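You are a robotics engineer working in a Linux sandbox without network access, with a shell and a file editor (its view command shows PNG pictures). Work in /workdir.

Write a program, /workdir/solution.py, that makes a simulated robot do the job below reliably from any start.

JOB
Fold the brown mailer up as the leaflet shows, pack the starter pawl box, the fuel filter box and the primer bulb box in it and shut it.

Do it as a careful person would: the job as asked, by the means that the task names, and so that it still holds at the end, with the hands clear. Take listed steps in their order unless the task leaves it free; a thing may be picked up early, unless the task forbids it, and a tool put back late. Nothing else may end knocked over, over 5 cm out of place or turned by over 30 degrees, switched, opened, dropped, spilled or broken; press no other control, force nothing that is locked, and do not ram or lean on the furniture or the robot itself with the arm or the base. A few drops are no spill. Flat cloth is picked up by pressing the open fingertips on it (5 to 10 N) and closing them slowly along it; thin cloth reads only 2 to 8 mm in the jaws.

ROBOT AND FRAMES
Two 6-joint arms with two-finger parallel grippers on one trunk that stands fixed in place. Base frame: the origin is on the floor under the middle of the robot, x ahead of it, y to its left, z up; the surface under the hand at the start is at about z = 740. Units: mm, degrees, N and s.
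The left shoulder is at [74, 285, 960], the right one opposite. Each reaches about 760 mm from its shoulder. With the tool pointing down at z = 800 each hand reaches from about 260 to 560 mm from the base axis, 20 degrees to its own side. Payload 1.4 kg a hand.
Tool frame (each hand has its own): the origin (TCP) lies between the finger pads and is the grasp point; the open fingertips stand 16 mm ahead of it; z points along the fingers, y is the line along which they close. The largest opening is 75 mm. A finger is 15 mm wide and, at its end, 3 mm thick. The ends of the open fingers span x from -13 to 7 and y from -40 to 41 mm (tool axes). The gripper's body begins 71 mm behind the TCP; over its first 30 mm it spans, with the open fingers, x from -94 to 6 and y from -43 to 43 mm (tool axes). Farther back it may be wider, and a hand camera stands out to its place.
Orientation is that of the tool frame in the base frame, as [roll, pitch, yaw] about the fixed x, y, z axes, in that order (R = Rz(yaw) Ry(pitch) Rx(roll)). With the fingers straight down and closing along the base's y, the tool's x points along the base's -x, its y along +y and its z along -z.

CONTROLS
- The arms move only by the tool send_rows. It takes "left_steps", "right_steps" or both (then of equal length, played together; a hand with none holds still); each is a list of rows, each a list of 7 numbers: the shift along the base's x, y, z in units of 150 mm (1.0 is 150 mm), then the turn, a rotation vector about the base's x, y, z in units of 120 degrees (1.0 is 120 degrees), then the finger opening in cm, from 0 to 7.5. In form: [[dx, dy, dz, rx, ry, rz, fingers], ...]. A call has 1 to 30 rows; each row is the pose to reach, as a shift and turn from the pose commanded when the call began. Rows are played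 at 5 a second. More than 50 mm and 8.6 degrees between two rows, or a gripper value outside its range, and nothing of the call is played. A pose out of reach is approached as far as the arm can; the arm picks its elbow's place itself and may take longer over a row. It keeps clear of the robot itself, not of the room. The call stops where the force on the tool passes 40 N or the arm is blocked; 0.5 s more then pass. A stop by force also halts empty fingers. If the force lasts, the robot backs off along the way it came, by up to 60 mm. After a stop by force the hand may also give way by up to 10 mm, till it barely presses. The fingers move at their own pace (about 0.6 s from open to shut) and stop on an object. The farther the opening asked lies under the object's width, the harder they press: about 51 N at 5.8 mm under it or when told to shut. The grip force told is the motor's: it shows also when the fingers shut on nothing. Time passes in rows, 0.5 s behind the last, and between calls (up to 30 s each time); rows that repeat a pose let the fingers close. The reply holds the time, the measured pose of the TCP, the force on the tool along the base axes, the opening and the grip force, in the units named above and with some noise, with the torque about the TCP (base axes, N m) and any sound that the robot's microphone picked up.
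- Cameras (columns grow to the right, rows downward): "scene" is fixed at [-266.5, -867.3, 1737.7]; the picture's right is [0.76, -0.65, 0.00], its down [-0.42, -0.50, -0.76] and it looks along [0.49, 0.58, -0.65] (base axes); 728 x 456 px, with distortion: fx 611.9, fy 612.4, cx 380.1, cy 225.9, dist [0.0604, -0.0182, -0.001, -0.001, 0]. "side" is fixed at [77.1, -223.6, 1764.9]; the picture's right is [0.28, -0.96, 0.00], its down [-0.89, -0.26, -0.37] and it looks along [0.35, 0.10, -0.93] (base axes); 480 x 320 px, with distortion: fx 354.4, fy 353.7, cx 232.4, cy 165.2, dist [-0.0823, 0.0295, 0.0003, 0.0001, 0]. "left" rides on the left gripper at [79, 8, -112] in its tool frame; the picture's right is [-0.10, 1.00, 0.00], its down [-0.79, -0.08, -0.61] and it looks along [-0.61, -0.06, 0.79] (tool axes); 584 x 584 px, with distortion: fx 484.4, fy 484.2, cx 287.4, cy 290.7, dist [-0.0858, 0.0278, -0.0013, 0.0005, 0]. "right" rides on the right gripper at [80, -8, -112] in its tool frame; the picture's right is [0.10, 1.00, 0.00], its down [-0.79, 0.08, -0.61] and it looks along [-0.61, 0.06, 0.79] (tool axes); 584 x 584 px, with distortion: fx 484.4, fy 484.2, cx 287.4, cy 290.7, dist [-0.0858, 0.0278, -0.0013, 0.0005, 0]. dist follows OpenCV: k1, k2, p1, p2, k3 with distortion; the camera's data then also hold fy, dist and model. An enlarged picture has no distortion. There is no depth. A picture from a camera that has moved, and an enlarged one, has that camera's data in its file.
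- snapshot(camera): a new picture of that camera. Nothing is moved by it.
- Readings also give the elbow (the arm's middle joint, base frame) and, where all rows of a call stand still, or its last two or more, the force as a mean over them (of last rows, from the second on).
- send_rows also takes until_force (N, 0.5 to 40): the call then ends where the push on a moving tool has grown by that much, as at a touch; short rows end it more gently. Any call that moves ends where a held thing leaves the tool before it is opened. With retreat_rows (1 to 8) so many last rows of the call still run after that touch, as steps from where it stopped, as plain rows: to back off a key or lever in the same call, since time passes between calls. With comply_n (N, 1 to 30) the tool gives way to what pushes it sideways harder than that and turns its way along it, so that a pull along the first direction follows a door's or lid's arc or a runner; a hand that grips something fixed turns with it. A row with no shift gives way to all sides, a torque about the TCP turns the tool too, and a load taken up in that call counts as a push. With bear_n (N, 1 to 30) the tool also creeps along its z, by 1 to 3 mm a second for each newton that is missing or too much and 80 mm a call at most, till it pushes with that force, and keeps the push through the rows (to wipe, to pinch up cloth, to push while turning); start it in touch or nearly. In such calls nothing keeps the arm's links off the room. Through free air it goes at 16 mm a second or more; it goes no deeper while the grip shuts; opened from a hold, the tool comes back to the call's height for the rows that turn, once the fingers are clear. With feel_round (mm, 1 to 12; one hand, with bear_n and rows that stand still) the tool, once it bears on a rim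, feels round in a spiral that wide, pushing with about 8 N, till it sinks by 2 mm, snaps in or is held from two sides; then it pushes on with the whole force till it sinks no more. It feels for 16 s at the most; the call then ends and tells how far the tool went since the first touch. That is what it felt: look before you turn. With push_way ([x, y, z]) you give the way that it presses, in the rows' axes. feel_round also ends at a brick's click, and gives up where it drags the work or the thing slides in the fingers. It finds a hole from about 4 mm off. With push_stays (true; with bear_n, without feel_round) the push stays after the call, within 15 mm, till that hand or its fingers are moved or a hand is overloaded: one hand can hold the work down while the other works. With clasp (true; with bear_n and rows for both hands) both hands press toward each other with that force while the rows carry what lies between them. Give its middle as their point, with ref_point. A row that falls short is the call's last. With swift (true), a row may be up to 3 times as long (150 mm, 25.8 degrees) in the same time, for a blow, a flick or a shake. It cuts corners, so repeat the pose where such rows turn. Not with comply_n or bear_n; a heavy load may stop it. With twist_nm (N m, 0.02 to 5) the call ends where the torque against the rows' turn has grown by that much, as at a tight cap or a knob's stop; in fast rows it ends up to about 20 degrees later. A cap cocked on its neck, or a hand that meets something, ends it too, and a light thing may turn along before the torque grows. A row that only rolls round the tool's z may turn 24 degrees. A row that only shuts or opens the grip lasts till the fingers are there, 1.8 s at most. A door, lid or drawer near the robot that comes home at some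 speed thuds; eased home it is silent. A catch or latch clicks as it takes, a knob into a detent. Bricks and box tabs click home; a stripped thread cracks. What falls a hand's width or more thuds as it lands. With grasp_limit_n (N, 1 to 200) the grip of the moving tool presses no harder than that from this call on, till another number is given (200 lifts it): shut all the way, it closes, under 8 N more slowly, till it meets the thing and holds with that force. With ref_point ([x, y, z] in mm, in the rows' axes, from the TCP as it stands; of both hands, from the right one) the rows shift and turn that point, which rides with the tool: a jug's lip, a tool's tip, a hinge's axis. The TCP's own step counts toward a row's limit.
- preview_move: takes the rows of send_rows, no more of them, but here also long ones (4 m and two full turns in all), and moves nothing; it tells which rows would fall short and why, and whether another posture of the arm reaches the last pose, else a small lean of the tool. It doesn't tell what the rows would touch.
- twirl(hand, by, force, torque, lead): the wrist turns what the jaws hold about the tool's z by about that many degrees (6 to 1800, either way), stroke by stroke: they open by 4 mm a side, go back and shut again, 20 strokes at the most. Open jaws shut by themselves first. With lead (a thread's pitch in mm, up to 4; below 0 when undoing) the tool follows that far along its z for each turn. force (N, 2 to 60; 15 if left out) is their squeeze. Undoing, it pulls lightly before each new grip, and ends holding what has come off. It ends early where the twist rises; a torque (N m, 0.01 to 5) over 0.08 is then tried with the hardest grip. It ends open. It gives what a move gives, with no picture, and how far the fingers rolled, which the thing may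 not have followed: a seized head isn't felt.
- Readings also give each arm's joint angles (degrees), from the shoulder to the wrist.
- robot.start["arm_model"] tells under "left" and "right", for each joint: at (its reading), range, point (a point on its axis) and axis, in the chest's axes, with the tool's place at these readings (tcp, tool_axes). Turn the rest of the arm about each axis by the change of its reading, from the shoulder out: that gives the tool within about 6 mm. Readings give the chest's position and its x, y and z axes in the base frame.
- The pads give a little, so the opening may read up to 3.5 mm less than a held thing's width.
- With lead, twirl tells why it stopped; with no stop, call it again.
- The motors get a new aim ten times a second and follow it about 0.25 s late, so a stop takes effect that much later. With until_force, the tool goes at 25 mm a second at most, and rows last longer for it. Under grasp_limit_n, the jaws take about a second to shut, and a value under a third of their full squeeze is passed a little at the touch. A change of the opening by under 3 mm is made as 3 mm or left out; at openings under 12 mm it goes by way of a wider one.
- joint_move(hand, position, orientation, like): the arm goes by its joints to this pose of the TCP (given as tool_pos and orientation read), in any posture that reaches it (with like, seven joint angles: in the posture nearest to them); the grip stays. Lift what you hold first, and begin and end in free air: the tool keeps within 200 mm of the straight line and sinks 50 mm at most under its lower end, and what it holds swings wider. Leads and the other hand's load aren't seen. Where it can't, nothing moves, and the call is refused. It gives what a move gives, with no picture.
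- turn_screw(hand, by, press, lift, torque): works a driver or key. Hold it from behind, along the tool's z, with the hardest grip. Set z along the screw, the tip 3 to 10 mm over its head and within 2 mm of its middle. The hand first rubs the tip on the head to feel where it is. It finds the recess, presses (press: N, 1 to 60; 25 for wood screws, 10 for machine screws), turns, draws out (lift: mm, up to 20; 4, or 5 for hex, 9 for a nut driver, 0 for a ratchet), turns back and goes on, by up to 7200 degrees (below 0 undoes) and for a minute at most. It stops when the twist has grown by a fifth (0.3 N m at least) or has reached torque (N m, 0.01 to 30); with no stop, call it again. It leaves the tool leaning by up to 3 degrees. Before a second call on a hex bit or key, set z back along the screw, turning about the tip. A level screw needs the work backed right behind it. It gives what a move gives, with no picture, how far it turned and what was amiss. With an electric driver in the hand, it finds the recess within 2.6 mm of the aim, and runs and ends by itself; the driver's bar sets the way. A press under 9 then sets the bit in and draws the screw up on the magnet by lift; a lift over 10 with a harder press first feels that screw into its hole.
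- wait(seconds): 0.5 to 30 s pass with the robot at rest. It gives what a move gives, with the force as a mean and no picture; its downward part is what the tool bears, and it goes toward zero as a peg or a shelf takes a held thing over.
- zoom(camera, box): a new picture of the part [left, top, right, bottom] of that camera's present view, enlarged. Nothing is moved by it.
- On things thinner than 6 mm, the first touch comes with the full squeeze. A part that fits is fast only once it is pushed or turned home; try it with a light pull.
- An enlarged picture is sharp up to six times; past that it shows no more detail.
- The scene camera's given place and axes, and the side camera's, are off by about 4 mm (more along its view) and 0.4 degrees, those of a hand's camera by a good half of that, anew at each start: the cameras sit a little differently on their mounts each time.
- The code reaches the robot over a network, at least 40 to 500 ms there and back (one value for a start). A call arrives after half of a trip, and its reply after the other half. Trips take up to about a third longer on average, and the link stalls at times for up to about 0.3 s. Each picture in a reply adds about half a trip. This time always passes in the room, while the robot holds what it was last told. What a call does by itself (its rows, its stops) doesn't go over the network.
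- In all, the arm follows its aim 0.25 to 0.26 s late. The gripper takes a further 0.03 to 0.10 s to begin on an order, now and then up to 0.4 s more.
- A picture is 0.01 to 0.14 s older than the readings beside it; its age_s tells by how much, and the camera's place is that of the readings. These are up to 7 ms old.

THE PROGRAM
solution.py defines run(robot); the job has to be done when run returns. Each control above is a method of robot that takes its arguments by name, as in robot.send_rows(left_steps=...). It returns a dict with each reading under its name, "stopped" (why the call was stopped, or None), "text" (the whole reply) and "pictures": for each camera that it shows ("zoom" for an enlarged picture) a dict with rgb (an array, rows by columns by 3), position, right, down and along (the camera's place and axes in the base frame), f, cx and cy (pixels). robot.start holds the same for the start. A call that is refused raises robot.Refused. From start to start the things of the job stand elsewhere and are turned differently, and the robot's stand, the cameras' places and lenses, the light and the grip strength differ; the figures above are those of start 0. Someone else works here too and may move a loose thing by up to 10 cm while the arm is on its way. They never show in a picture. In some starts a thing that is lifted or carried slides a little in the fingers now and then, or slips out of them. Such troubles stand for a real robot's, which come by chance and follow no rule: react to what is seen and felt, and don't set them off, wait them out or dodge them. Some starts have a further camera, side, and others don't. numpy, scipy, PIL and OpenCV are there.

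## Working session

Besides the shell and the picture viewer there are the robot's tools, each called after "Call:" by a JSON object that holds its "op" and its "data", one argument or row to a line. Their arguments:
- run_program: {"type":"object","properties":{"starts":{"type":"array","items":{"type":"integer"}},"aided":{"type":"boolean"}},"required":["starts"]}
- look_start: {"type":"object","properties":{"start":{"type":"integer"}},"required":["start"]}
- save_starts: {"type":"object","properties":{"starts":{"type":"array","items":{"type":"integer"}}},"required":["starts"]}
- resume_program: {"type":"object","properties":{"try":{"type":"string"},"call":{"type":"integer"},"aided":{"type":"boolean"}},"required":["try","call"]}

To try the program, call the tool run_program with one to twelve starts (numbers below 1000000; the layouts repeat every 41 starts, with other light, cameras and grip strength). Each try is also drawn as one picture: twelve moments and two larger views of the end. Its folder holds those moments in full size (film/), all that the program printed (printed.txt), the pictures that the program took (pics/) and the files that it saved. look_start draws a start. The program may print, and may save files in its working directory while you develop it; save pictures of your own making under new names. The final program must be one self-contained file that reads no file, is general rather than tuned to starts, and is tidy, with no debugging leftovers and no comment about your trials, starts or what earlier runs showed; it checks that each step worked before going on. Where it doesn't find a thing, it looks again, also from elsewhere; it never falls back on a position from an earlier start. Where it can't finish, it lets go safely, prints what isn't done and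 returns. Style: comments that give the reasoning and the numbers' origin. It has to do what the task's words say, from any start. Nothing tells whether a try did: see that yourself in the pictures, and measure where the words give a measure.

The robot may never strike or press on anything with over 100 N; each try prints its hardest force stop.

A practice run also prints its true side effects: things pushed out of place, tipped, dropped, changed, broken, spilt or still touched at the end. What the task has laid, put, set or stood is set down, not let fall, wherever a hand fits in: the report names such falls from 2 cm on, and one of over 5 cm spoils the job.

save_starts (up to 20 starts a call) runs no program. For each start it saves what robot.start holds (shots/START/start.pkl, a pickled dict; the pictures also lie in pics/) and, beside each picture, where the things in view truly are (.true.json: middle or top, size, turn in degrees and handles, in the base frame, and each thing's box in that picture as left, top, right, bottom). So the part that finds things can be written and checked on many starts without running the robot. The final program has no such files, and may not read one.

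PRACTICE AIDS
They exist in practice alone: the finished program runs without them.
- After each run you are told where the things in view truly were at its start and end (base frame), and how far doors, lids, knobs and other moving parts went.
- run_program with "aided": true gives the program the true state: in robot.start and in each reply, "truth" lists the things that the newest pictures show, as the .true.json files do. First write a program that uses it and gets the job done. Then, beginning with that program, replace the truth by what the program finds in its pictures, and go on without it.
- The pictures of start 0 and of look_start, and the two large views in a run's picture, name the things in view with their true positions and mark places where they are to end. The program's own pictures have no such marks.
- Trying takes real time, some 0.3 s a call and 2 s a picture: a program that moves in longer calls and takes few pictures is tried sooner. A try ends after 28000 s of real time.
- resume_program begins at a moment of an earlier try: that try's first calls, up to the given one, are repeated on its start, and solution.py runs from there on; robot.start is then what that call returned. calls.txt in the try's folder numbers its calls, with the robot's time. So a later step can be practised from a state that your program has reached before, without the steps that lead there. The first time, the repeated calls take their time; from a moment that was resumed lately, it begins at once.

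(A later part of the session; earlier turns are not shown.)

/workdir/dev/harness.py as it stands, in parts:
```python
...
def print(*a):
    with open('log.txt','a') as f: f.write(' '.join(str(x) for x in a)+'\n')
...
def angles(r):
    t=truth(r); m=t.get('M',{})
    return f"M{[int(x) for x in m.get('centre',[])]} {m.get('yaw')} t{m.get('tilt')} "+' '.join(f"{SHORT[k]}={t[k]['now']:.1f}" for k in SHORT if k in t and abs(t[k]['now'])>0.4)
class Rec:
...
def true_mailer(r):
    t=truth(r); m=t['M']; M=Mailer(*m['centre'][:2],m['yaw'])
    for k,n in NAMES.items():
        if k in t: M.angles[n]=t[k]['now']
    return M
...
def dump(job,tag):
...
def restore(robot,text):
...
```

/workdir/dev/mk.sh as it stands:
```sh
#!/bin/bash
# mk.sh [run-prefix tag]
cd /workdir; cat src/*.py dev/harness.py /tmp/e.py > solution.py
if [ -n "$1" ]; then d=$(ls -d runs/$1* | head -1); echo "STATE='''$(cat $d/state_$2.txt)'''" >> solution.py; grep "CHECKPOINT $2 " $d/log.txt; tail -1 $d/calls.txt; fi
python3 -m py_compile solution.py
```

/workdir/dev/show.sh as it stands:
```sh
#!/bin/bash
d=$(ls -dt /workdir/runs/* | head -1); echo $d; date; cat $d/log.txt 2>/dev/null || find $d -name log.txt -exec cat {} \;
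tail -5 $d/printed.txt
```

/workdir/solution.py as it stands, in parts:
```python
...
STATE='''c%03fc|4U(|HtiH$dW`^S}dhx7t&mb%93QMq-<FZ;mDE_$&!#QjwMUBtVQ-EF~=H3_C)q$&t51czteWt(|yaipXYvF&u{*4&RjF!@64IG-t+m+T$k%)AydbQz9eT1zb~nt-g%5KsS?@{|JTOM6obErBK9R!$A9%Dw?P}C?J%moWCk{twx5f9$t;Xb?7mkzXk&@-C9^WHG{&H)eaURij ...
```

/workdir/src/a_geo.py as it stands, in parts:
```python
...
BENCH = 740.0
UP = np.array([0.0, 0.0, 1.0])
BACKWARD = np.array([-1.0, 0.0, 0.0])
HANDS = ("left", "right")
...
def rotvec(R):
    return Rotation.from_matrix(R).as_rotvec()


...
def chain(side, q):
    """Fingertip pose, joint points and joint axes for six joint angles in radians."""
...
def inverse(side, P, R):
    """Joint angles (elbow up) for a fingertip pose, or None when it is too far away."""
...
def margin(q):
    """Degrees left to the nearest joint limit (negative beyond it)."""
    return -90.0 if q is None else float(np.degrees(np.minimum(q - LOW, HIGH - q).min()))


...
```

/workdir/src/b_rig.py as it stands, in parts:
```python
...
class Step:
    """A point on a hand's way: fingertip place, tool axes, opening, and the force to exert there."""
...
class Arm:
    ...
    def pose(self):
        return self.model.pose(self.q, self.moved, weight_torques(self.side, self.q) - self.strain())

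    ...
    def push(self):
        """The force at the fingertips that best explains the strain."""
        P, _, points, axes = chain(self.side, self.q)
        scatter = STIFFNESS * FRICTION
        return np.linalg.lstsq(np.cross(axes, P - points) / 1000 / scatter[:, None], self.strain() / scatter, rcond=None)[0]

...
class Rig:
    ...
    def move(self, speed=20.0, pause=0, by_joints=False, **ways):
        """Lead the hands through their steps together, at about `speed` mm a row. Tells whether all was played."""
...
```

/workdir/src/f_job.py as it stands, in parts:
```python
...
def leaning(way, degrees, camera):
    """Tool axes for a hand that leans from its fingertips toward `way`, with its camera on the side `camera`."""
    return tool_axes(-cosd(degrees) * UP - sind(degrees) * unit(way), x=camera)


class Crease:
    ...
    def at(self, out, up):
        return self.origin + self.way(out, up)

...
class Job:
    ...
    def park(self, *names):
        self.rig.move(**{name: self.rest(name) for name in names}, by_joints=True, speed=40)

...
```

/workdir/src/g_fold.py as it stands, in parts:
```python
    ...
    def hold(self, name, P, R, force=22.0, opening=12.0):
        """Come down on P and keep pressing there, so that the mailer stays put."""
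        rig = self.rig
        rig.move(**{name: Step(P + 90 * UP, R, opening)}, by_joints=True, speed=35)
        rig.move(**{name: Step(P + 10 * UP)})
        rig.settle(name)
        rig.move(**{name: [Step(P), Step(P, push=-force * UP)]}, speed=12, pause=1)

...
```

Call:
{"op": "resume_program", "data": {
  "try": "016_start2",
  "call": 38,
  "aided": true
}}

```text
start 2: the program ran to its end; ended at 266 s after 100 calls; force stops 0; side effects: none; picture: runs/027_start2/film.png
truly, at the start (base frame, mm): brown mailer middle [376.0, -56.0, 741.0], turned 164.0 degrees; starter pawl box middle [261.0, 216.0, 751.0], turned 105.0 degrees; brown mailer inside top [375.0, -60.0, 743.0], turned 164.0 degrees; fuel filter box middle [390.0, 234.0, 752.0], turned -103.0 degrees; primer bulb box middle [212.0, -384.0, 750.0], turned -133.0 degrees; brown mailer right front ear middle [285.0, 60.0, 741.0], turned to -0.0 degrees (shut 90.0, open 0.0); brown mailer back wall middle [352.0, -141.0, 741.0], turned to -0.0 degrees (shut 90.0, open 0.0); brown mailer lid middle [328.0, -224.0, 741.0], turned to -0.0 degrees (shut 90.0, open 0.0); brown mailer right back ear middle [237.0, -106.0, 741.0], turned to 0.0 degrees (shut 90.0, open 0.0); brown mailer right lid wing middle [222.0, -194.0, 741.0], turned to 0.0 degrees (shut 90.0, open 0.0); brown mailer front wall middle [400.0, 28.0, 741.0], turned to 0.0 degrees (shut 90.0, open 0.0); brown mailer right outer wall middle [251.0, -20.0, 741.0], turned to -0.0 degrees (shut 90.0, open 0.0); brown mailer tuck flap middle [305.0, -303.0, 741.0], turned to -0.0 degrees (shut 90.0, open 0.0); brown mailer right wall top middle [217.0, -11.0, 741.0], turned to 0.0 degrees (shut 90.0, open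 0.0); brown mailer right inner wall middle [185.0, -1.0, 741.0], turned to 0.0 degrees (shut 90.0, open 0.0); brown mailer left lid wing middle [434.0, -255.0, 741.0], turned to 0.0 degrees (shut 90.0, open 0.0)
truly, at the end (base frame, mm): brown mailer middle [379.0, -59.0, 742.0], turned 164.0 degrees; starter pawl box middle [261.0, 216.0, 751.0], turned 105.0 degrees; brown mailer inside top [378.0, -63.0, 743.0], turned 164.0 degrees; fuel filter box middle [390.0, 234.0, 752.0], turned -103.0 degrees; primer bulb box middle [212.0, -384.0, 750.0], turned -133.0 degrees; brown mailer front wall middle [402.0, 25.0, 742.0], turned to 0.1 degrees (shut 90.0, open 0.0); brown mailer back wall middle [355.0, -144.0, 742.0], turned to 0.0 degrees (shut 90.0, open 0.0); brown mailer left front ear middle [518.0, -8.0, 742.0], turned to 1.3 degrees (shut 90.0, open 0.0); brown mailer left outer wall middle [504.0, -94.0, 742.0], turned to 0.6 degrees (shut 90.0, open 0.0); brown mailer left back ear middle [471.0, -175.0, 742.0], turned to 1.2 degrees (shut 90.0, open 0.0); brown mailer right outer wall middle [253.0, -24.0, 742.0], turned to -0.0 degrees (shut 90.0, open 0.0); brown mailer left wall top middle [537.0, -104.0, 742.0], turned to 0.6 degrees (shut 90.0, open 0.0); brown mailer right back ear middle [240.0, -110.0, 742.0], turned to 0.8 degrees (shut 90.0, open 0.0); brown mailer lid middle [331.0, -227.0, 742.0], turned to -0.0 degrees (shut 90.0, open 0.0); brown mailer right front ear middle [287.0, 57.0, 742.0], turned to 0.1 degrees (shut 90.0, open 0.0); brown mailer left lid wing middle [438.0, -257.0, 742.0], turned to 1.3 degrees (shut 90.0, open 0.0)
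truly, parts that move: brown mailer right front ear turns from 90 (shut) to 0 (open) degrees: -0 at the start, -0 to 0.3 on the way, 0.1 at the end; brown mailer back wall turns from 90 (shut) to 0 (open) degrees: -0 at the start, -0.2 to 0.1 on the way, 0 at the end; brown mailer lid turns from 90 (shut) to 0 (open) degrees: -0 at the start, -0.1 to 0.2 on the way, -0 at the end; brown mailer right back ear turns from 90 (shut) to 0 (open) degrees: 0 at the start, 0 to 0.8 on the way, 0.8 at the end; brown mailer right lid wing turns from 90 (shut) to 0 (open) degrees: 0 at the start, 0 to 0 on the way, 0 at the end; brown mailer front wall turns from 90 (shut) to 0 (open) degrees: 0 at the start, 0 to 0.3 on the way, 0.1 at the end; brown mailer right outer wall turns from 90 (shut) to 0 (open) degrees: -0 at the start, -0 to 0.5 on the way, -0 at the end; brown mailer tuck flap turns from 90 (shut) to 0 (open) degrees: -0 at the start, -0 to -0 on the way, -0 at the end
```

```bash
cd /workdir && dev/show.sh | cut -c1-400
```

```text
/workdir/runs/027_start2
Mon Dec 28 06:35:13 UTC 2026
70 [0. 1. 0.] 0 7 tip [ 2.2 48.9 -0.2] z 0.9 blank [ 1.2 23.7  0. ] F [-0.6  2.4 -6. ] M[377, -33, 741] 166.0 t0 
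70 [0. 1. 0.] 0 20 tip [  0.2 -48.7  -1. ] z 1.7 blank [  0.6 -33.3   0. ] F [  0.7  -7.6 -17.4] M[378, -66, 742] 162.0 t0 
0 [0. 1. 0.] 0 14 tip [-2.1 33.5 -0.1] z 1.2 blank [-0.8 27.7  0. ] F [ -0.4   6.5 -12.5] M[377, -39, 742] 164.0 t0 
12 [-0. -1. -0.] 50 14 tip [  2.6 -51.8  -0. ] z 4.1 blank [ 0. -7.  0.] F [  0.   -4.2 -14.2] M[377, -46, 741] 164.0 t0 
0 [-0. -1. -0.] 50 14 tip [-2.1 52.2 -0.4] z 3.7 blank [0. 1. 0.] F [  1.3   4.4 -13.9] M[377, -45, 741] 164.0 t0 
70 [-1.  0.  0.] 25 14 tip [ -4.7 -47.5  -2. ] z 4.4 blank [ -1.1 -29.3   0. ] F [  1.3  -4.6 -15.4] M[376, -74, 741] 163.0 t0 
70 [ 1. -0. -0.] 15 14 tip [ 1.9 43.8 -0. ] z 2.7 blank [ 2.2 28.7  0. ] F [ -0.8   5.7 -14.2] M[378, -46, 741] 165.0 t0 
12 [-0. -1. -0.] 15 14 tip [  0.5 -43.1   0. ] z 2.1 blank [  0.8 -31.7   0. ] F [  0.6  -6.3 -11.3] M[379, -78, 741] 163.0 t0 
0 [-1.  0.  0.] 25 14 tip [-2.1 10.9  0.2] z 4.1 blank [0. 8. 0.] F [ -0.1   8.5 -16.5] M[378, -69, 741] 163.0 t0 
op12 F6 l [-27.  -92.1   1.4] miss [ 3.2 -6.  -1. ] F[-0.   6.6 -2.9] o71 r [-23.    5.7  11.8] miss [-3.   0.2  1.9] F[ -0.3  -1.4 -22.8] o10 M[387, -63, 741] 164.0 t0 RO=0.5 LO=0.6 LBe=1.0
op12 F9 l [-27.  -92.2   1.7] miss [ 3.2 -6.1 -0.6] F[-0.   9.7 -2.8] o71 r [-23.    5.7  11.8] miss [-3.   0.2  1.9] F[ -0.3  -1.4 -22.8] o10 M[387, -63, 741] 164.0 t0 RO=0.5 LO=0.6 LBe=1.0
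op12 F12 l [-27.  -92.3   1.8] miss [ 3.2 -6.2 -0.5] F[-0.  12.8 -2.8] o71 r [-23.    5.8  11.8] miss [-3.   0.3  2. ] F[ -0.2  -1.5 -22.8] o10 M[387, -63, 741] 164.0 t0 RO=0.5 LO=0.6 LBe=1.0
op12 F14 l [-26.6 -92.2   2. ] miss [ 3.6 -6.1 -0.3] F[-0.1 14.8 -2.4] o71 r [-23.    5.8  11.8] miss [-3.   0.3  2. ] F[ -0.2  -1.5 -22.8] o10 M[387, -63, 741] 164.0 t0 RO=0.5 LO=0.6 LBe=1.0
op12 F16 l [-26.8 -92.5   1.7] miss [ 3.4 -6.4 -0.6] F[-0.  16.9 -2.5] o71 r [-23.1   5.9  11.9] miss [-3.1  0.4  2. ] F[ -0.2  -1.5 -22.9] o10 M[387, -63, 741] 164.0 t0 RO=0.5 LO=0.6 LBe=1.0
op12 F18 l [-26.5 -92.3   1.7] miss [ 3.7 -6.2 -0.6] F[-0.  18.9 -2.2] o71 r [-23.1   6.   11.9] miss [-3.1  0.5  2. ] F[ -0.2  -1.6 -23. ] o10 M[387, -63, 741] 164.0 t0 RO=0.5 LO=0.6 LBe=1.0
lift r [-24.6   9.2  35.4] miss [-0.8  2.1 -1.2] F[0.1 0.1 0.1] o12 M[383, -62, 742] 164.0 t0 LT=0.6 LFe=0.5 LBe=1.3 Lw=1.4
op0 F6 l [-28.7 -86.    2.8] miss [ 0.9 -0.   0.5] F[ 0.4  5.6 -2.4] o71 r [-13.4   4.3   7.5] miss [ 6.6 -1.2  2.2] F[ -1.   -1.2 -23.2] o0 M[383, -62, 741] 164.0 t0 LT=0.6 LFe=0.5 LBe=1.3 Lw=1.4
op0 F9 l [-28.7 -85.8   2.3] miss [ 0.9  0.1 -0. ] F[ 0.2  8.7 -2.2] o71 r [-13.2   4.5   7.4] miss [ 6.8 -1.   2.1] F[ -0.9  -1.1 -23.2] o0 M[383, -62, 741] 164.0 t0 LT=0.6 LFe=0.5 LBe=1.3 Lw=1.4
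op0 F12 l [-28.4 -85.9   2.3] miss [ 1.3  0.  -0. ] F[ 0.2 11.8 -2.1] o71 r [-13.2   4.6   7.5] miss [ 6.8 -0.9  2.2] F[ -1.   -1.2 -23.3] o0 M[383, -62, 741] 164.0 t0 LT=0.6 LFe=0.5 LBe=1.3 Lw=1.4
op0 F14 l [-28.5 -85.9   2.4] miss [1.1 0.1 0. ] F[ 0.2 13.9 -2.1] o71 r [-13.2   4.6   7.5] miss [ 6.8 -0.9  2.2] F[ -1.   -1.2 -23.3] o0 M[383, -62, 741] 164.0 t0 LT=0.6 LFe=0.5 LBe=1.3 Lw=1.4
op0 F16 l [-28.2 -86.    2.2] miss [ 1.5 -0.1 -0.1] F[ 0.2 16.  -1.8] o71 r [-12.6   4.9   7. ] miss [ 7.4 -0.6  1.7] F[ -1.   -1.2 -23.2] o0 M[383, -62, 741] 164.0 t0 LT=0.6 LFe=0.5 LBe=1.3 Lw=1.4
op0 F18 l [-27.9 -86.    2.3] miss [ 1.7 -0.1 -0.1] F[ 0.2 18.  -1.6] o71 r [-12.7   4.9   7. ] miss [ 7.3 -0.6  1.7] F[ -1.   -1.2 -23.2] o0 M[383, -62, 741] 164.0 t0 LT=0.6 LFe=0.5 LBe=1.2 Lw=1.4
lift r [-12.4   6.3  29.9] miss [-0.   1.5 -2.1] F[ 0.2 -0.3 -0.2] o0 M[379, -59, 742] 164.0 t0 LO=0.6 LT=0.6 RBe=0.8 LFe=1.3 LBe=1.2 Lw=1.3
```

```bash
cd /workdir && cat > /tmp/e.py <<'EOF'
def run(robot):
    robot=Rec(robot); j=restore(robot,STATE); g=j.rig
    robot.snapshot(camera='side')
    H,W='right','left'; Y=np.array([0,1.,0]); X=-BACKWARD
    for op,lean,F,D in ((0,25,10,Y),(0,25,10,-Y),(0,25,10,X),(0,25,10,-X),(0,12,10,Y),(70,25,10,-Y),(70,0,10,Y),(0,0,10,-Y),(8,25,10,Y),(0,34,10,-Y),(0,25,5,Y),(0,25,18,-Y)):
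        m=j.mailer=true_mailer(g.reply); P=m.at(0,0,3)
        j.hold(H,P,leaning(BACKWARD,lean,BACKWARD),F,op); a=g.arms[H].pose()[0]; z=a[2]; m1=true_mailer(g.reply)
        g.move(**{H:[Step(push=D*F*.55-F*UP),Step(P+60*D,push=D*F*.55-F*UP)]},speed=10,pause=1)
        b=g.arms[H].pose()[0]; m2=true_mailer(g.reply); f=g.arms[H].push()
        g.move(**{H:[Step(b,push=-3*UP),Step(b,opening=max(op,14)),Step(b+25*UP)]},speed=12)
        print(op,lean,F,D,'tip',b-a,'z %.1f'%(z-P[2]),'press',m1.at(0,0)-m.at(0,0),'blank',m2.at(0,0)-m1.at(0,0),'F',f,angles(g.reply)[:26])
EOF
dev/mk.sh 016 cal
```

```text
CHECKPOINT cal clock 90.5 calls 39
39 91.0 s snapshot
```

Call:
{"op": "resume_program", "data": {
  "try": "016_start2",
  "call": 38,
  "aided": true
}}

```text
start 2: the program ran to its end; ended at 233 s after 88 calls; force stops 2, the hardest at 42 N; side effects: order is still touched; picture: runs/028_start2/film.png
truly, at the start (base frame, mm): brown mailer middle [376.0, -56.0, 741.0], turned 164.0 degrees; starter pawl box middle [261.0, 216.0, 751.0], turned 105.0 degrees; brown mailer inside top [375.0, -60.0, 743.0], turned 164.0 degrees; fuel filter box middle [390.0, 234.0, 752.0], turned -103.0 degrees; primer bulb box middle [212.0, -384.0, 750.0], turned -133.0 degrees; brown mailer right front ear middle [285.0, 60.0, 741.0], turned to -0.0 degrees (shut 90.0, open 0.0); brown mailer back wall middle [352.0, -141.0, 741.0], turned to -0.0 degrees (shut 90.0, open 0.0); brown mailer lid middle [328.0, -224.0, 741.0], turned to -0.0 degrees (shut 90.0, open 0.0); brown mailer right back ear middle [237.0, -106.0, 741.0], turned to 0.0 degrees (shut 90.0, open 0.0); brown mailer right lid wing middle [222.0, -194.0, 741.0], turned to 0.0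 degrees (shut 90.0, open 0.0); brown mailer front wall middle [400.0, 28.0, 741.0], turned to 0.0 degrees (shut 90.0, open 0.0); brown mailer right outer wall middle [251.0, -20.0, 741.0], turned to -0.0 degrees (shut 90.0, open 0.0); brown mailer tuck flap middle [305.0, -303.0, 741.0], turned to -0.0 degrees (shut 90.0, open 0.0); brown mailer right wall top middle [217.0, -11.0, 741.0], turned to 0.0 degrees (shut 90.0, open 0.0); brown mailer right inner wall middle [185.0, -1.0, 741.0], turned to 0.0 degrees (shut 90.0, open 0.0); brown mailer left lid wing middle [434.0, -255.0, 741.0], turned to 0.0 degrees (shut 90.0, open 0.0)
truly, at the end (base frame, mm): brown mailer middle [340.0, -42.0, 741.0], turned 164.0 degrees; starter pawl box middle [261.0, 216.0, 751.0], turned 105.0 degrees; brown mailer inside top [339.0, -46.0, 743.0], turned 164.0 degrees; fuel filter box middle [390.0, 234.0, 752.0], turned -103.0 degrees; primer bulb box middle [212.0, -384.0, 750.0], turned -133.0 degrees; brown mailer back wall middle [316.0, -127.0, 742.0], turned to 0.0 degrees (shut 90.0, open 0.0); brown mailer front wall middle [364.0, 42.0, 742.0], turned to 0.1 degrees (shut 90.0, open 0.0); brown mailer right outer wall middle [215.0, -6.0, 742.0], turned to 0.0 degrees (shut 90.0, open 0.0); brown mailer left outer wall middle [465.0, -78.0, 742.0], turned to 0.0 degrees (shut 90.0, open 0.0); brown mailer right back ear middle [201.0, -92.0, 742.0], turned to 0.1 degrees (shut 90.0, open 0.0); brown mailer right front ear middle [249.0, 74.0, 742.0], turned to 0.1 degrees (shut 90.0, open 0.0); brown mailer left back ear middle [431.0, -159.0, 742.0], turned to 0.1 degrees (shut 90.0, open 0.0); brown mailer left front ear middle [479.0, 8.0, 742.0], turned to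 0.0 degrees (shut 90.0, open 0.0); brown mailer right wall top middle [182.0, 4.0, 742.0], turned to -0.0 degrees (shut 90.0, open 0.0); brown mailer lid middle [292.0, -210.0, 742.0], turned to -0.0 degrees (shut 90.0, open 0.0); brown mailer left wall top middle [498.0, -88.0, 742.0], turned to 0.1 degrees (shut 90.0, open 0.0)
truly, parts that move: brown mailer right front ear turns from 90 (shut) to 0 (open) degrees: -0 at the start, -0 to 0.1 on the way, 0.1 at the end; brown mailer back wall turns from 90 (shut) to 0 (open) degrees: -0 at the start, -0 to 0.1 on the way, 0 at the end; brown mailer lid turns from 90 (shut) to 0 (open) degrees: -0 at the start, -0 to -0 on the way, -0 at the end; brown mailer right back ear turns from 90 (shut) to 0 (open) degrees: 0 at the start, 0 to 0.1 on the way, 0.1 at the end; brown mailer right lid wing turns from 90 (shut) to 0 (open) degrees: 0 at the start, 0 to 0 on the way, 0 at the end; brown mailer front wall turns from 90 (shut) to 0 (open) degrees: 0 at the start, 0 to 0.1 on the way, 0.1 at the end; brown mailer right outer wall turns from 90 (shut) to 0 (open) degrees: -0 at the start, -0 to 0.1 on the way, 0 at the end; brown mailer tuck flap turns from 90 (shut) to 0 (open) degrees: -0 at the start, -0 to -0 on the way, 0 at the end
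```

```bash
cd /workdir && dev/show.sh | cut -c1-400
```

```text
/workdir/runs/028_start2
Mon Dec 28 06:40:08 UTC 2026
0 25 10 [0. 1. 0.] tip [-0.  54.8 -0.5] z 3.9 press [0. 0. 0.] blank [ 2. 43.  0.] F [ 0.1  5.6 -9.8] M[378, -13, 741] 164.0 t0 
0 25 10 [-0. -1. -0.] tip [ -1.  -57.9  -0.5] z 4.1 press [0. 0. 0.] blank [  1. -42.   0.] F [ 0.5 -5.2 -9.6] M[378, -56, 742] 164.0 t0 
0 25 10 [ 1. -0. -0.] tip [51.6 -1.9 -1.3] z 3.9 press [0. 0. 0.] blank [32.  1.  0.] F [  6.1   0.1 -10.7] M[410, -55, 742] 163.0 t0 
STOP None ["right hand out of reach, approached as far as the arm can: row 7 (row 7: the arm would meet the robot's body; short by 11.0 mm and 0.0 degrees)"]
STOP None ["right hand out of reach, approached as far as the arm can: row 1 (row 1: the arm would meet the robot's body; short by 12.0 mm and 2.0 degrees)"]
0 25 10 [-1.  0.  0.] tip [-43.1  -3.6  -4.3] z 3.9 press [0. 0. 0.] blank [-28.  -1.   0.] F [0. 0. 0.] M[381, -56, 741] 164.0 t0 
STOP None ["right hand out of reach, approached as far as the arm can: row 7 (row 7: the arm would meet the robot's body; short by 7.0 mm and 0.0 degrees)"]
0 12 10 [0. 1. 0.] tip [-0.6  8.3  6.4] z -4.9 press [-12.  -4.   0.] blank [-2.  6.  0.] F [  4.4  12.5 -14.7] M[367, -54, 742] 165.0 t0 
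STOP stopped in row 4 (right hand): the force on the tool passed its limit at 42 N (the readings are from after the stop); the commanded pose is now the measured one []
STOP None ["right hand out of reach, approached as far as the arm can: row 3 (row 3: the arm would meet the robot's body; short by 15.0 mm and 3.0 degrees)"]
STOP None ["right hand out of reach, approached as far as the arm can: row 1 (row 1: the arm would meet the robot's body; short by 12.0 mm and 2.0 degrees)"]
70 25 10 [-0. -1. -0.] tip [-2.3 -6.2 -2.4] z 3.5 press [-5. 20.  0.] blank [ 0. -2.  0.] F [0. 0. 0.] M[362, -36, 742] 163.0 t0 
70 0 10 [0. 1. 0.] tip [-5.9 34.4  4.6] z 4.7 press [ -2. -12.   0.] blank [-6. 28.  0.] F [  0.8  12.4 -14.2] M[344, -34, 742] 164.0 t0 
0 0 10 [-0. -1. -0.] tip [  3.7 -26.6  -2. ] z -0.3 press [0. 0. 0.] blank [  3. -23.   0.] F [  2.2  -4.8 -10.9] M[337, -74, 741] 164.0 t0 
STOP None ["right hand out of reach, approached as far as the arm can: row 2 (row 2: the arm would meet the robot's body; short by 6.0 mm and 0.0 degrees)"]
STOP None ["right hand out of reach, approached as far as the arm can: row 1 (row 1: the arm would meet the robot's body; short by 11.0 mm and 0.0 degrees)"]
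STOP None ["right hand out of reach, approached as far as the arm can: row 1 (row 1: the arm would meet the robot's body; short by 9.0 mm and 3.0 degrees)"]
STOP None ["right hand out of reach, approached as far as the arm can: row 1 (row 1: the arm would meet the robot's body; short by 8.0 mm and 1.0 degrees)"]
8 25 10 [0. 1. 0.] tip [ 0.4  1.5 -0.5] z 25.1 press [-3. -4.  0.] blank [0. 0. 0.] F [0. 0. 0.] M[334, -78, 741] 164.0 t0 
STOP None ["right hand out of reach, approached as far as the arm can: row 2 (row 2: the arm would meet the robot's body; short by 14.0 mm and 3.0 degrees)"]
STOP None ["right hand out of reach, approached as far as the arm can: row 1 (row 1: the arm would meet the robot's body; short by 31.0 mm and 6.0 degrees)"]
STOP None ["right hand out of reach, approached as far as the arm can: row 1 (row 1: the arm would meet the robot's body; short by 16.0 mm and 3.0 degrees)"]
0 34 10 [-0. -1. -0.] tip [0. 0. 0.] z 3.3 press [0. 1. 0.] blank [0. 0. 0.] F [0. 0. 0.] M[334, -77, 741] 164.0 t0 
STOP stopped in row 4 (right hand): the force on the tool passed its limit at 40 N (the readings are from after the stop); the commanded pose is now the measured one []
0 25 5 [0. 1. 0.] tip [ 4.8 46.2  0.8] z 2.5 press [1. 0. 0.] blank [ 5. 32.  0.] F [ 0.6  4.6 -8.3] M[340, -42, 742] 164.0 t0 
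STOP None ["right hand out of reach, approached as far as the arm can: row 3 (row 3: the arm would meet the robot's body; short by 4.0 mm and 1.0 degrees)"]
STOP None ["right hand out of reach, approached as far as the arm can: row 1 (row 1: the arm would meet the robot's body; short by 28.0 mm and 5.0 degrees)"]
STOP None ["right hand out of reach, approached as far as the arm can: row 1 (row 1: the arm would meet the robot's body; short by 14.0 mm and 3.0 degrees)"]
0 25 18 [-0. -1. -0.] tip [0. 0. 0.] z 1.2 press [0. 0. 0.] blank [0. 0. 0.] F [0. 0. 0.] M[340, -42, 741] 164.0 t0 
```

```bash
cd /workdir && cat > /tmp/e.py <<'EOF'
import re
def run(robot):
    robot=Rec(robot); j=restore(robot,STATE); g=j.rig
    rnd=np.random.default_rng(1); out=[]
    for H in HANDS:
        a=g.arms[H]; s=a.side
        g.move(**{H:Step([430,200*s,BENCH+120],leaning(BACKWARD,0,BACKWARD))},by_joints=True,speed=40)
        P0,R0=chain(s,a.aim)[:2]; T0=P0-16*R0[:,2]; n=0
        while n<(110 if H=='right' else 40):
            lean=rnd.uniform(0,65); az=np.radians(rnd.uniform(-130,130)); cam=np.radians(rnd.uniform(-100,100))
            R=leaning([-np.cos(az),np.sin(az),0],lean,[-np.cos(cam),np.sin(cam),0])
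            y=s*rnd.uniform(-120,560); z=BENCH+rnd.uniform(-60,130)
            xs=np.arange(450,160,-10.); 
            ok=[margin(inverse(s,np.array([x,y,z]),R))>2 for x in xs]
            if not any(ok[:8]): continue
            i=ok.index(True); k=i
            while k<len(xs) and ok[k]: k+=1
            xs=xs[i:k]
            if len(xs)<12: continue
            rows=[[*((np.array([x,y,z])-16*R[:,2]-T0)/150).tolist(),*(np.degrees(rotvec(R@R0.T))/120).tolist(),7.0] for x in xs]
            n+=1
            try: t=robot.preview_move(**{H+'_steps':rows})['text']
            except robot.Refused as e: t='REF '+str(e)
            out.append((H,R,y,z,xs,t))
            if n<4: print(t[:700])
        j.park(H)
    pickle.dump(out,open('keep.pkl','wb'))
EOF
dev/mk.sh 016 cal
```

```text
CHECKPOINT cal clock 90.5 calls 39
39 91.0 s snapshot
```

Call:
{"op": "resume_program", "data": {
  "try": "016_start2",
  "call": 38
}}

```text
start 2: the program ran to its end; ended at 162 s after 154 calls; force stops 0; side effects: none; picture: runs/029_start2/film.png
truly, at the start (base frame, mm): brown mailer middle [376.0, -56.0, 741.0], turned 164.0 degrees; starter pawl box middle [261.0, 216.0, 751.0], turned 105.0 degrees; brown mailer inside top [375.0, -60.0, 743.0], turned 164.0 degrees; fuel filter box middle [390.0, 234.0, 752.0], turned -103.0 degrees; primer bulb box middle [212.0, -384.0, 750.0], turned -133.0 degrees; brown mailer right front ear middle [285.0, 60.0, 741.0], turned to -0.0 degrees (shut 90.0, open 0.0); brown mailer back wall middle [352.0, -141.0, 741.0], turned to -0.0 degrees (shut 90.0, open 0.0); brown mailer lid middle [328.0, -224.0, 741.0], turned to -0.0 degrees (shut 90.0, open 0.0); brown mailer right back ear middle [237.0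, -106.0, 741.0], turned to 0.0 degrees (shut 90.0, open 0.0); brown mailer right lid wing middle [222.0, -194.0, 741.0], turned to 0.0 degrees (shut 90.0, open 0.0); brown mailer front wall middle [400.0, 28.0, 741.0], turned to 0.0 degrees (shut 90.0, open 0.0); brown mailer right outer wall middle [251.0, -20.0, 741.0], turned to -0.0 degrees (shut 90.0, open 0.0); brown mailer tuck flap middle [305.0, -303.0, 741.0], turned to -0.0 degrees (shut 90.0, open 0.0); brown mailer right wall top middle [217.0, -11.0, 741.0], turned to 0.0 degrees (shut 90.0, open 0.0); brown mailer right inner wall middle [185.0, -1.0, 741.0], turned to 0.0 degrees (shut 90.0, open 0.0); brown mailer left lid wing middle [434.0, -255.0, 741.0], turned to 0.0 degrees (shut 90.0, open 0.0)
truly, at the end (base frame, mm): brown mailer middle [376.0, -56.0, 741.0], turned 164.0 degrees; starter pawl box middle [261.0, 216.0, 751.0], turned 105.0 degrees; brown mailer inside top [375.0, -60.0, 743.0], turned 164.0 degrees; fuel filter box middle [390.0, 234.0, 752.0], turned -103.0 degrees; primer bulb box middle [212.0, -384.0, 750.0], turned -133.0 degrees; brown mailer tuck flap middle [305.0, -303.0, 741.0], turned to -0.0 degrees (shut 90.0, open 0.0); brown mailer lid middle [328.0, -224.0, 741.0], turned to -0.0 degrees (shut 90.0, open 0.0); brown mailer right lid wing middle [222.0, -194.0, 741.0], turned to 0.0 degrees (shut 90.0, open 0.0); brown mailer left lid wing middle [434.0, -255.0, 741.0], turned to 0.0 degrees (shut 90.0, open 0.0); brown mailer back wall middle [352.0, -141.0, 741.0], turned to -0.0 degrees (shut 90.0, open 0.0); brown mailer right back ear middle [237.0, -106.0, 741.0], turned to 0.0 degrees (shut 90.0, open 0.0); brown mailer left back ear middle [467.0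, -173.0, 741.0], turned to 0.0 degrees (shut 90.0, open 0.0); brown mailer right front ear middle [285.0, 60.0, 741.0], turned to -0.0 degrees (shut 90.0, open 0.0)
truly, parts that move: brown mailer right front ear turns from 90 (shut) to 0 (open) degrees: -0 at the start, -0 to -0 on the way, -0 at the end; brown mailer back wall turns from 90 (shut) to 0 (open) degrees: -0 at the start, -0 to -0 on the way, -0 at the end; brown mailer lid turns from 90 (shut) to 0 (open) degrees: -0 at the start, -0 to -0 on the way, -0 at the end; brown mailer right back ear turns from 90 (shut) to 0 (open) degrees: 0 at the start, 0 to 0 on the way, 0 at the end; brown mailer right lid wing turns from 90 (shut) to 0 (open) degrees: 0 at the start, 0 to 0 on the way, 0 at the end; brown mailer front wall turns from 90 (shut) to 0 (open) degrees: 0 at the start, 0 to 0 on the way, 0 at the end; brown mailer right outer wall turns from 90 (shut) to 0 (open) degrees: -0 at the start, -0 to -0 on the way, -0 at the end; brown mailer tuck flap turns from 90 (shut) to 0 (open) degrees: -0 at the start, -0 to -0 on the way, -0 at the end
```

```bash
cd /workdir && dev/show.sh | cut -c1-600
```

```text
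/workdir/runs/029_start2
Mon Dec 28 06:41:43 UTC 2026
left hand would fall short: row 20, 21, 22, 23, 24, 25, 26, 27, 28, 29 (row 20: the arm would meet the robot's body; short by 10.0 mm and 0.0 degrees; no clear posture reaches the last pose from here)
left hand would fall short: row 14, 15, 16, 17, 18, 19, 20, 21, 22, 23, 24, 25, 26, 27, 28, 29 (row 14: the arm would meet the robot's body; short by 5.0 mm and 0.0 degrees; no clear posture reaches the last pose from here)
every row is in reach
every row is in reach
right hand would fall short: row 26, 27, 28, 29 (row 26: the arm would meet the robot's body; short by 9.0 mm and 0.0 degrees; no clear posture reaches the last pose from here)
right hand would fall short: row 24, 25, 26, 27, 28, 29 (row 24: the arm would meet the robot's body; short by 8.0 mm and 0.0 degrees; no clear posture reaches the last pose from here)
```

```bash
cd /workdir; ls; ls src dev; wc -l src/*.py; cat dev/mk.sh; ls runs | tail -5
```

```text
__pycache__
dev
pics
runs
shots
solution.py
src
start0
dev:
apex.py
cal.pkl
cal1.py
cal2.py
cal3.py
cal4.py
common.py
geo.py
harness.py
kin.py
kp.py
kp2.py
lay.py
lib0.py
load.py
mk.sh
mont.py
plot.py
rect.png
show.sh
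vis.py

src:
a_geo.py
b_rig.py
c_card.py
d_cam.py
f_job.py
g_fold.py
  161 src/a_geo.py
  201 src/b_rig.py
   72 src/c_card.py
  205 src/d_cam.py
   96 src/f_job.py
   54 src/g_fold.py
  789 total
#!/bin/bash
# mk.sh [run-prefix tag]
cd /workdir; cat src/*.py dev/harness.py /tmp/e.py > solution.py
if [ -n "$1" ]; then d=$(ls -d runs/$1* | head -1); echo "STATE='''$(cat $d/state_$2.txt)'''" >> solution.py; grep "CHECKPOINT $2 " $d/log.txt; tail -1 $d/calls.txt; fi
python3 -m py_compile solution.py
025_start2
026_start2
027_start2
028_start2
029_start2
```

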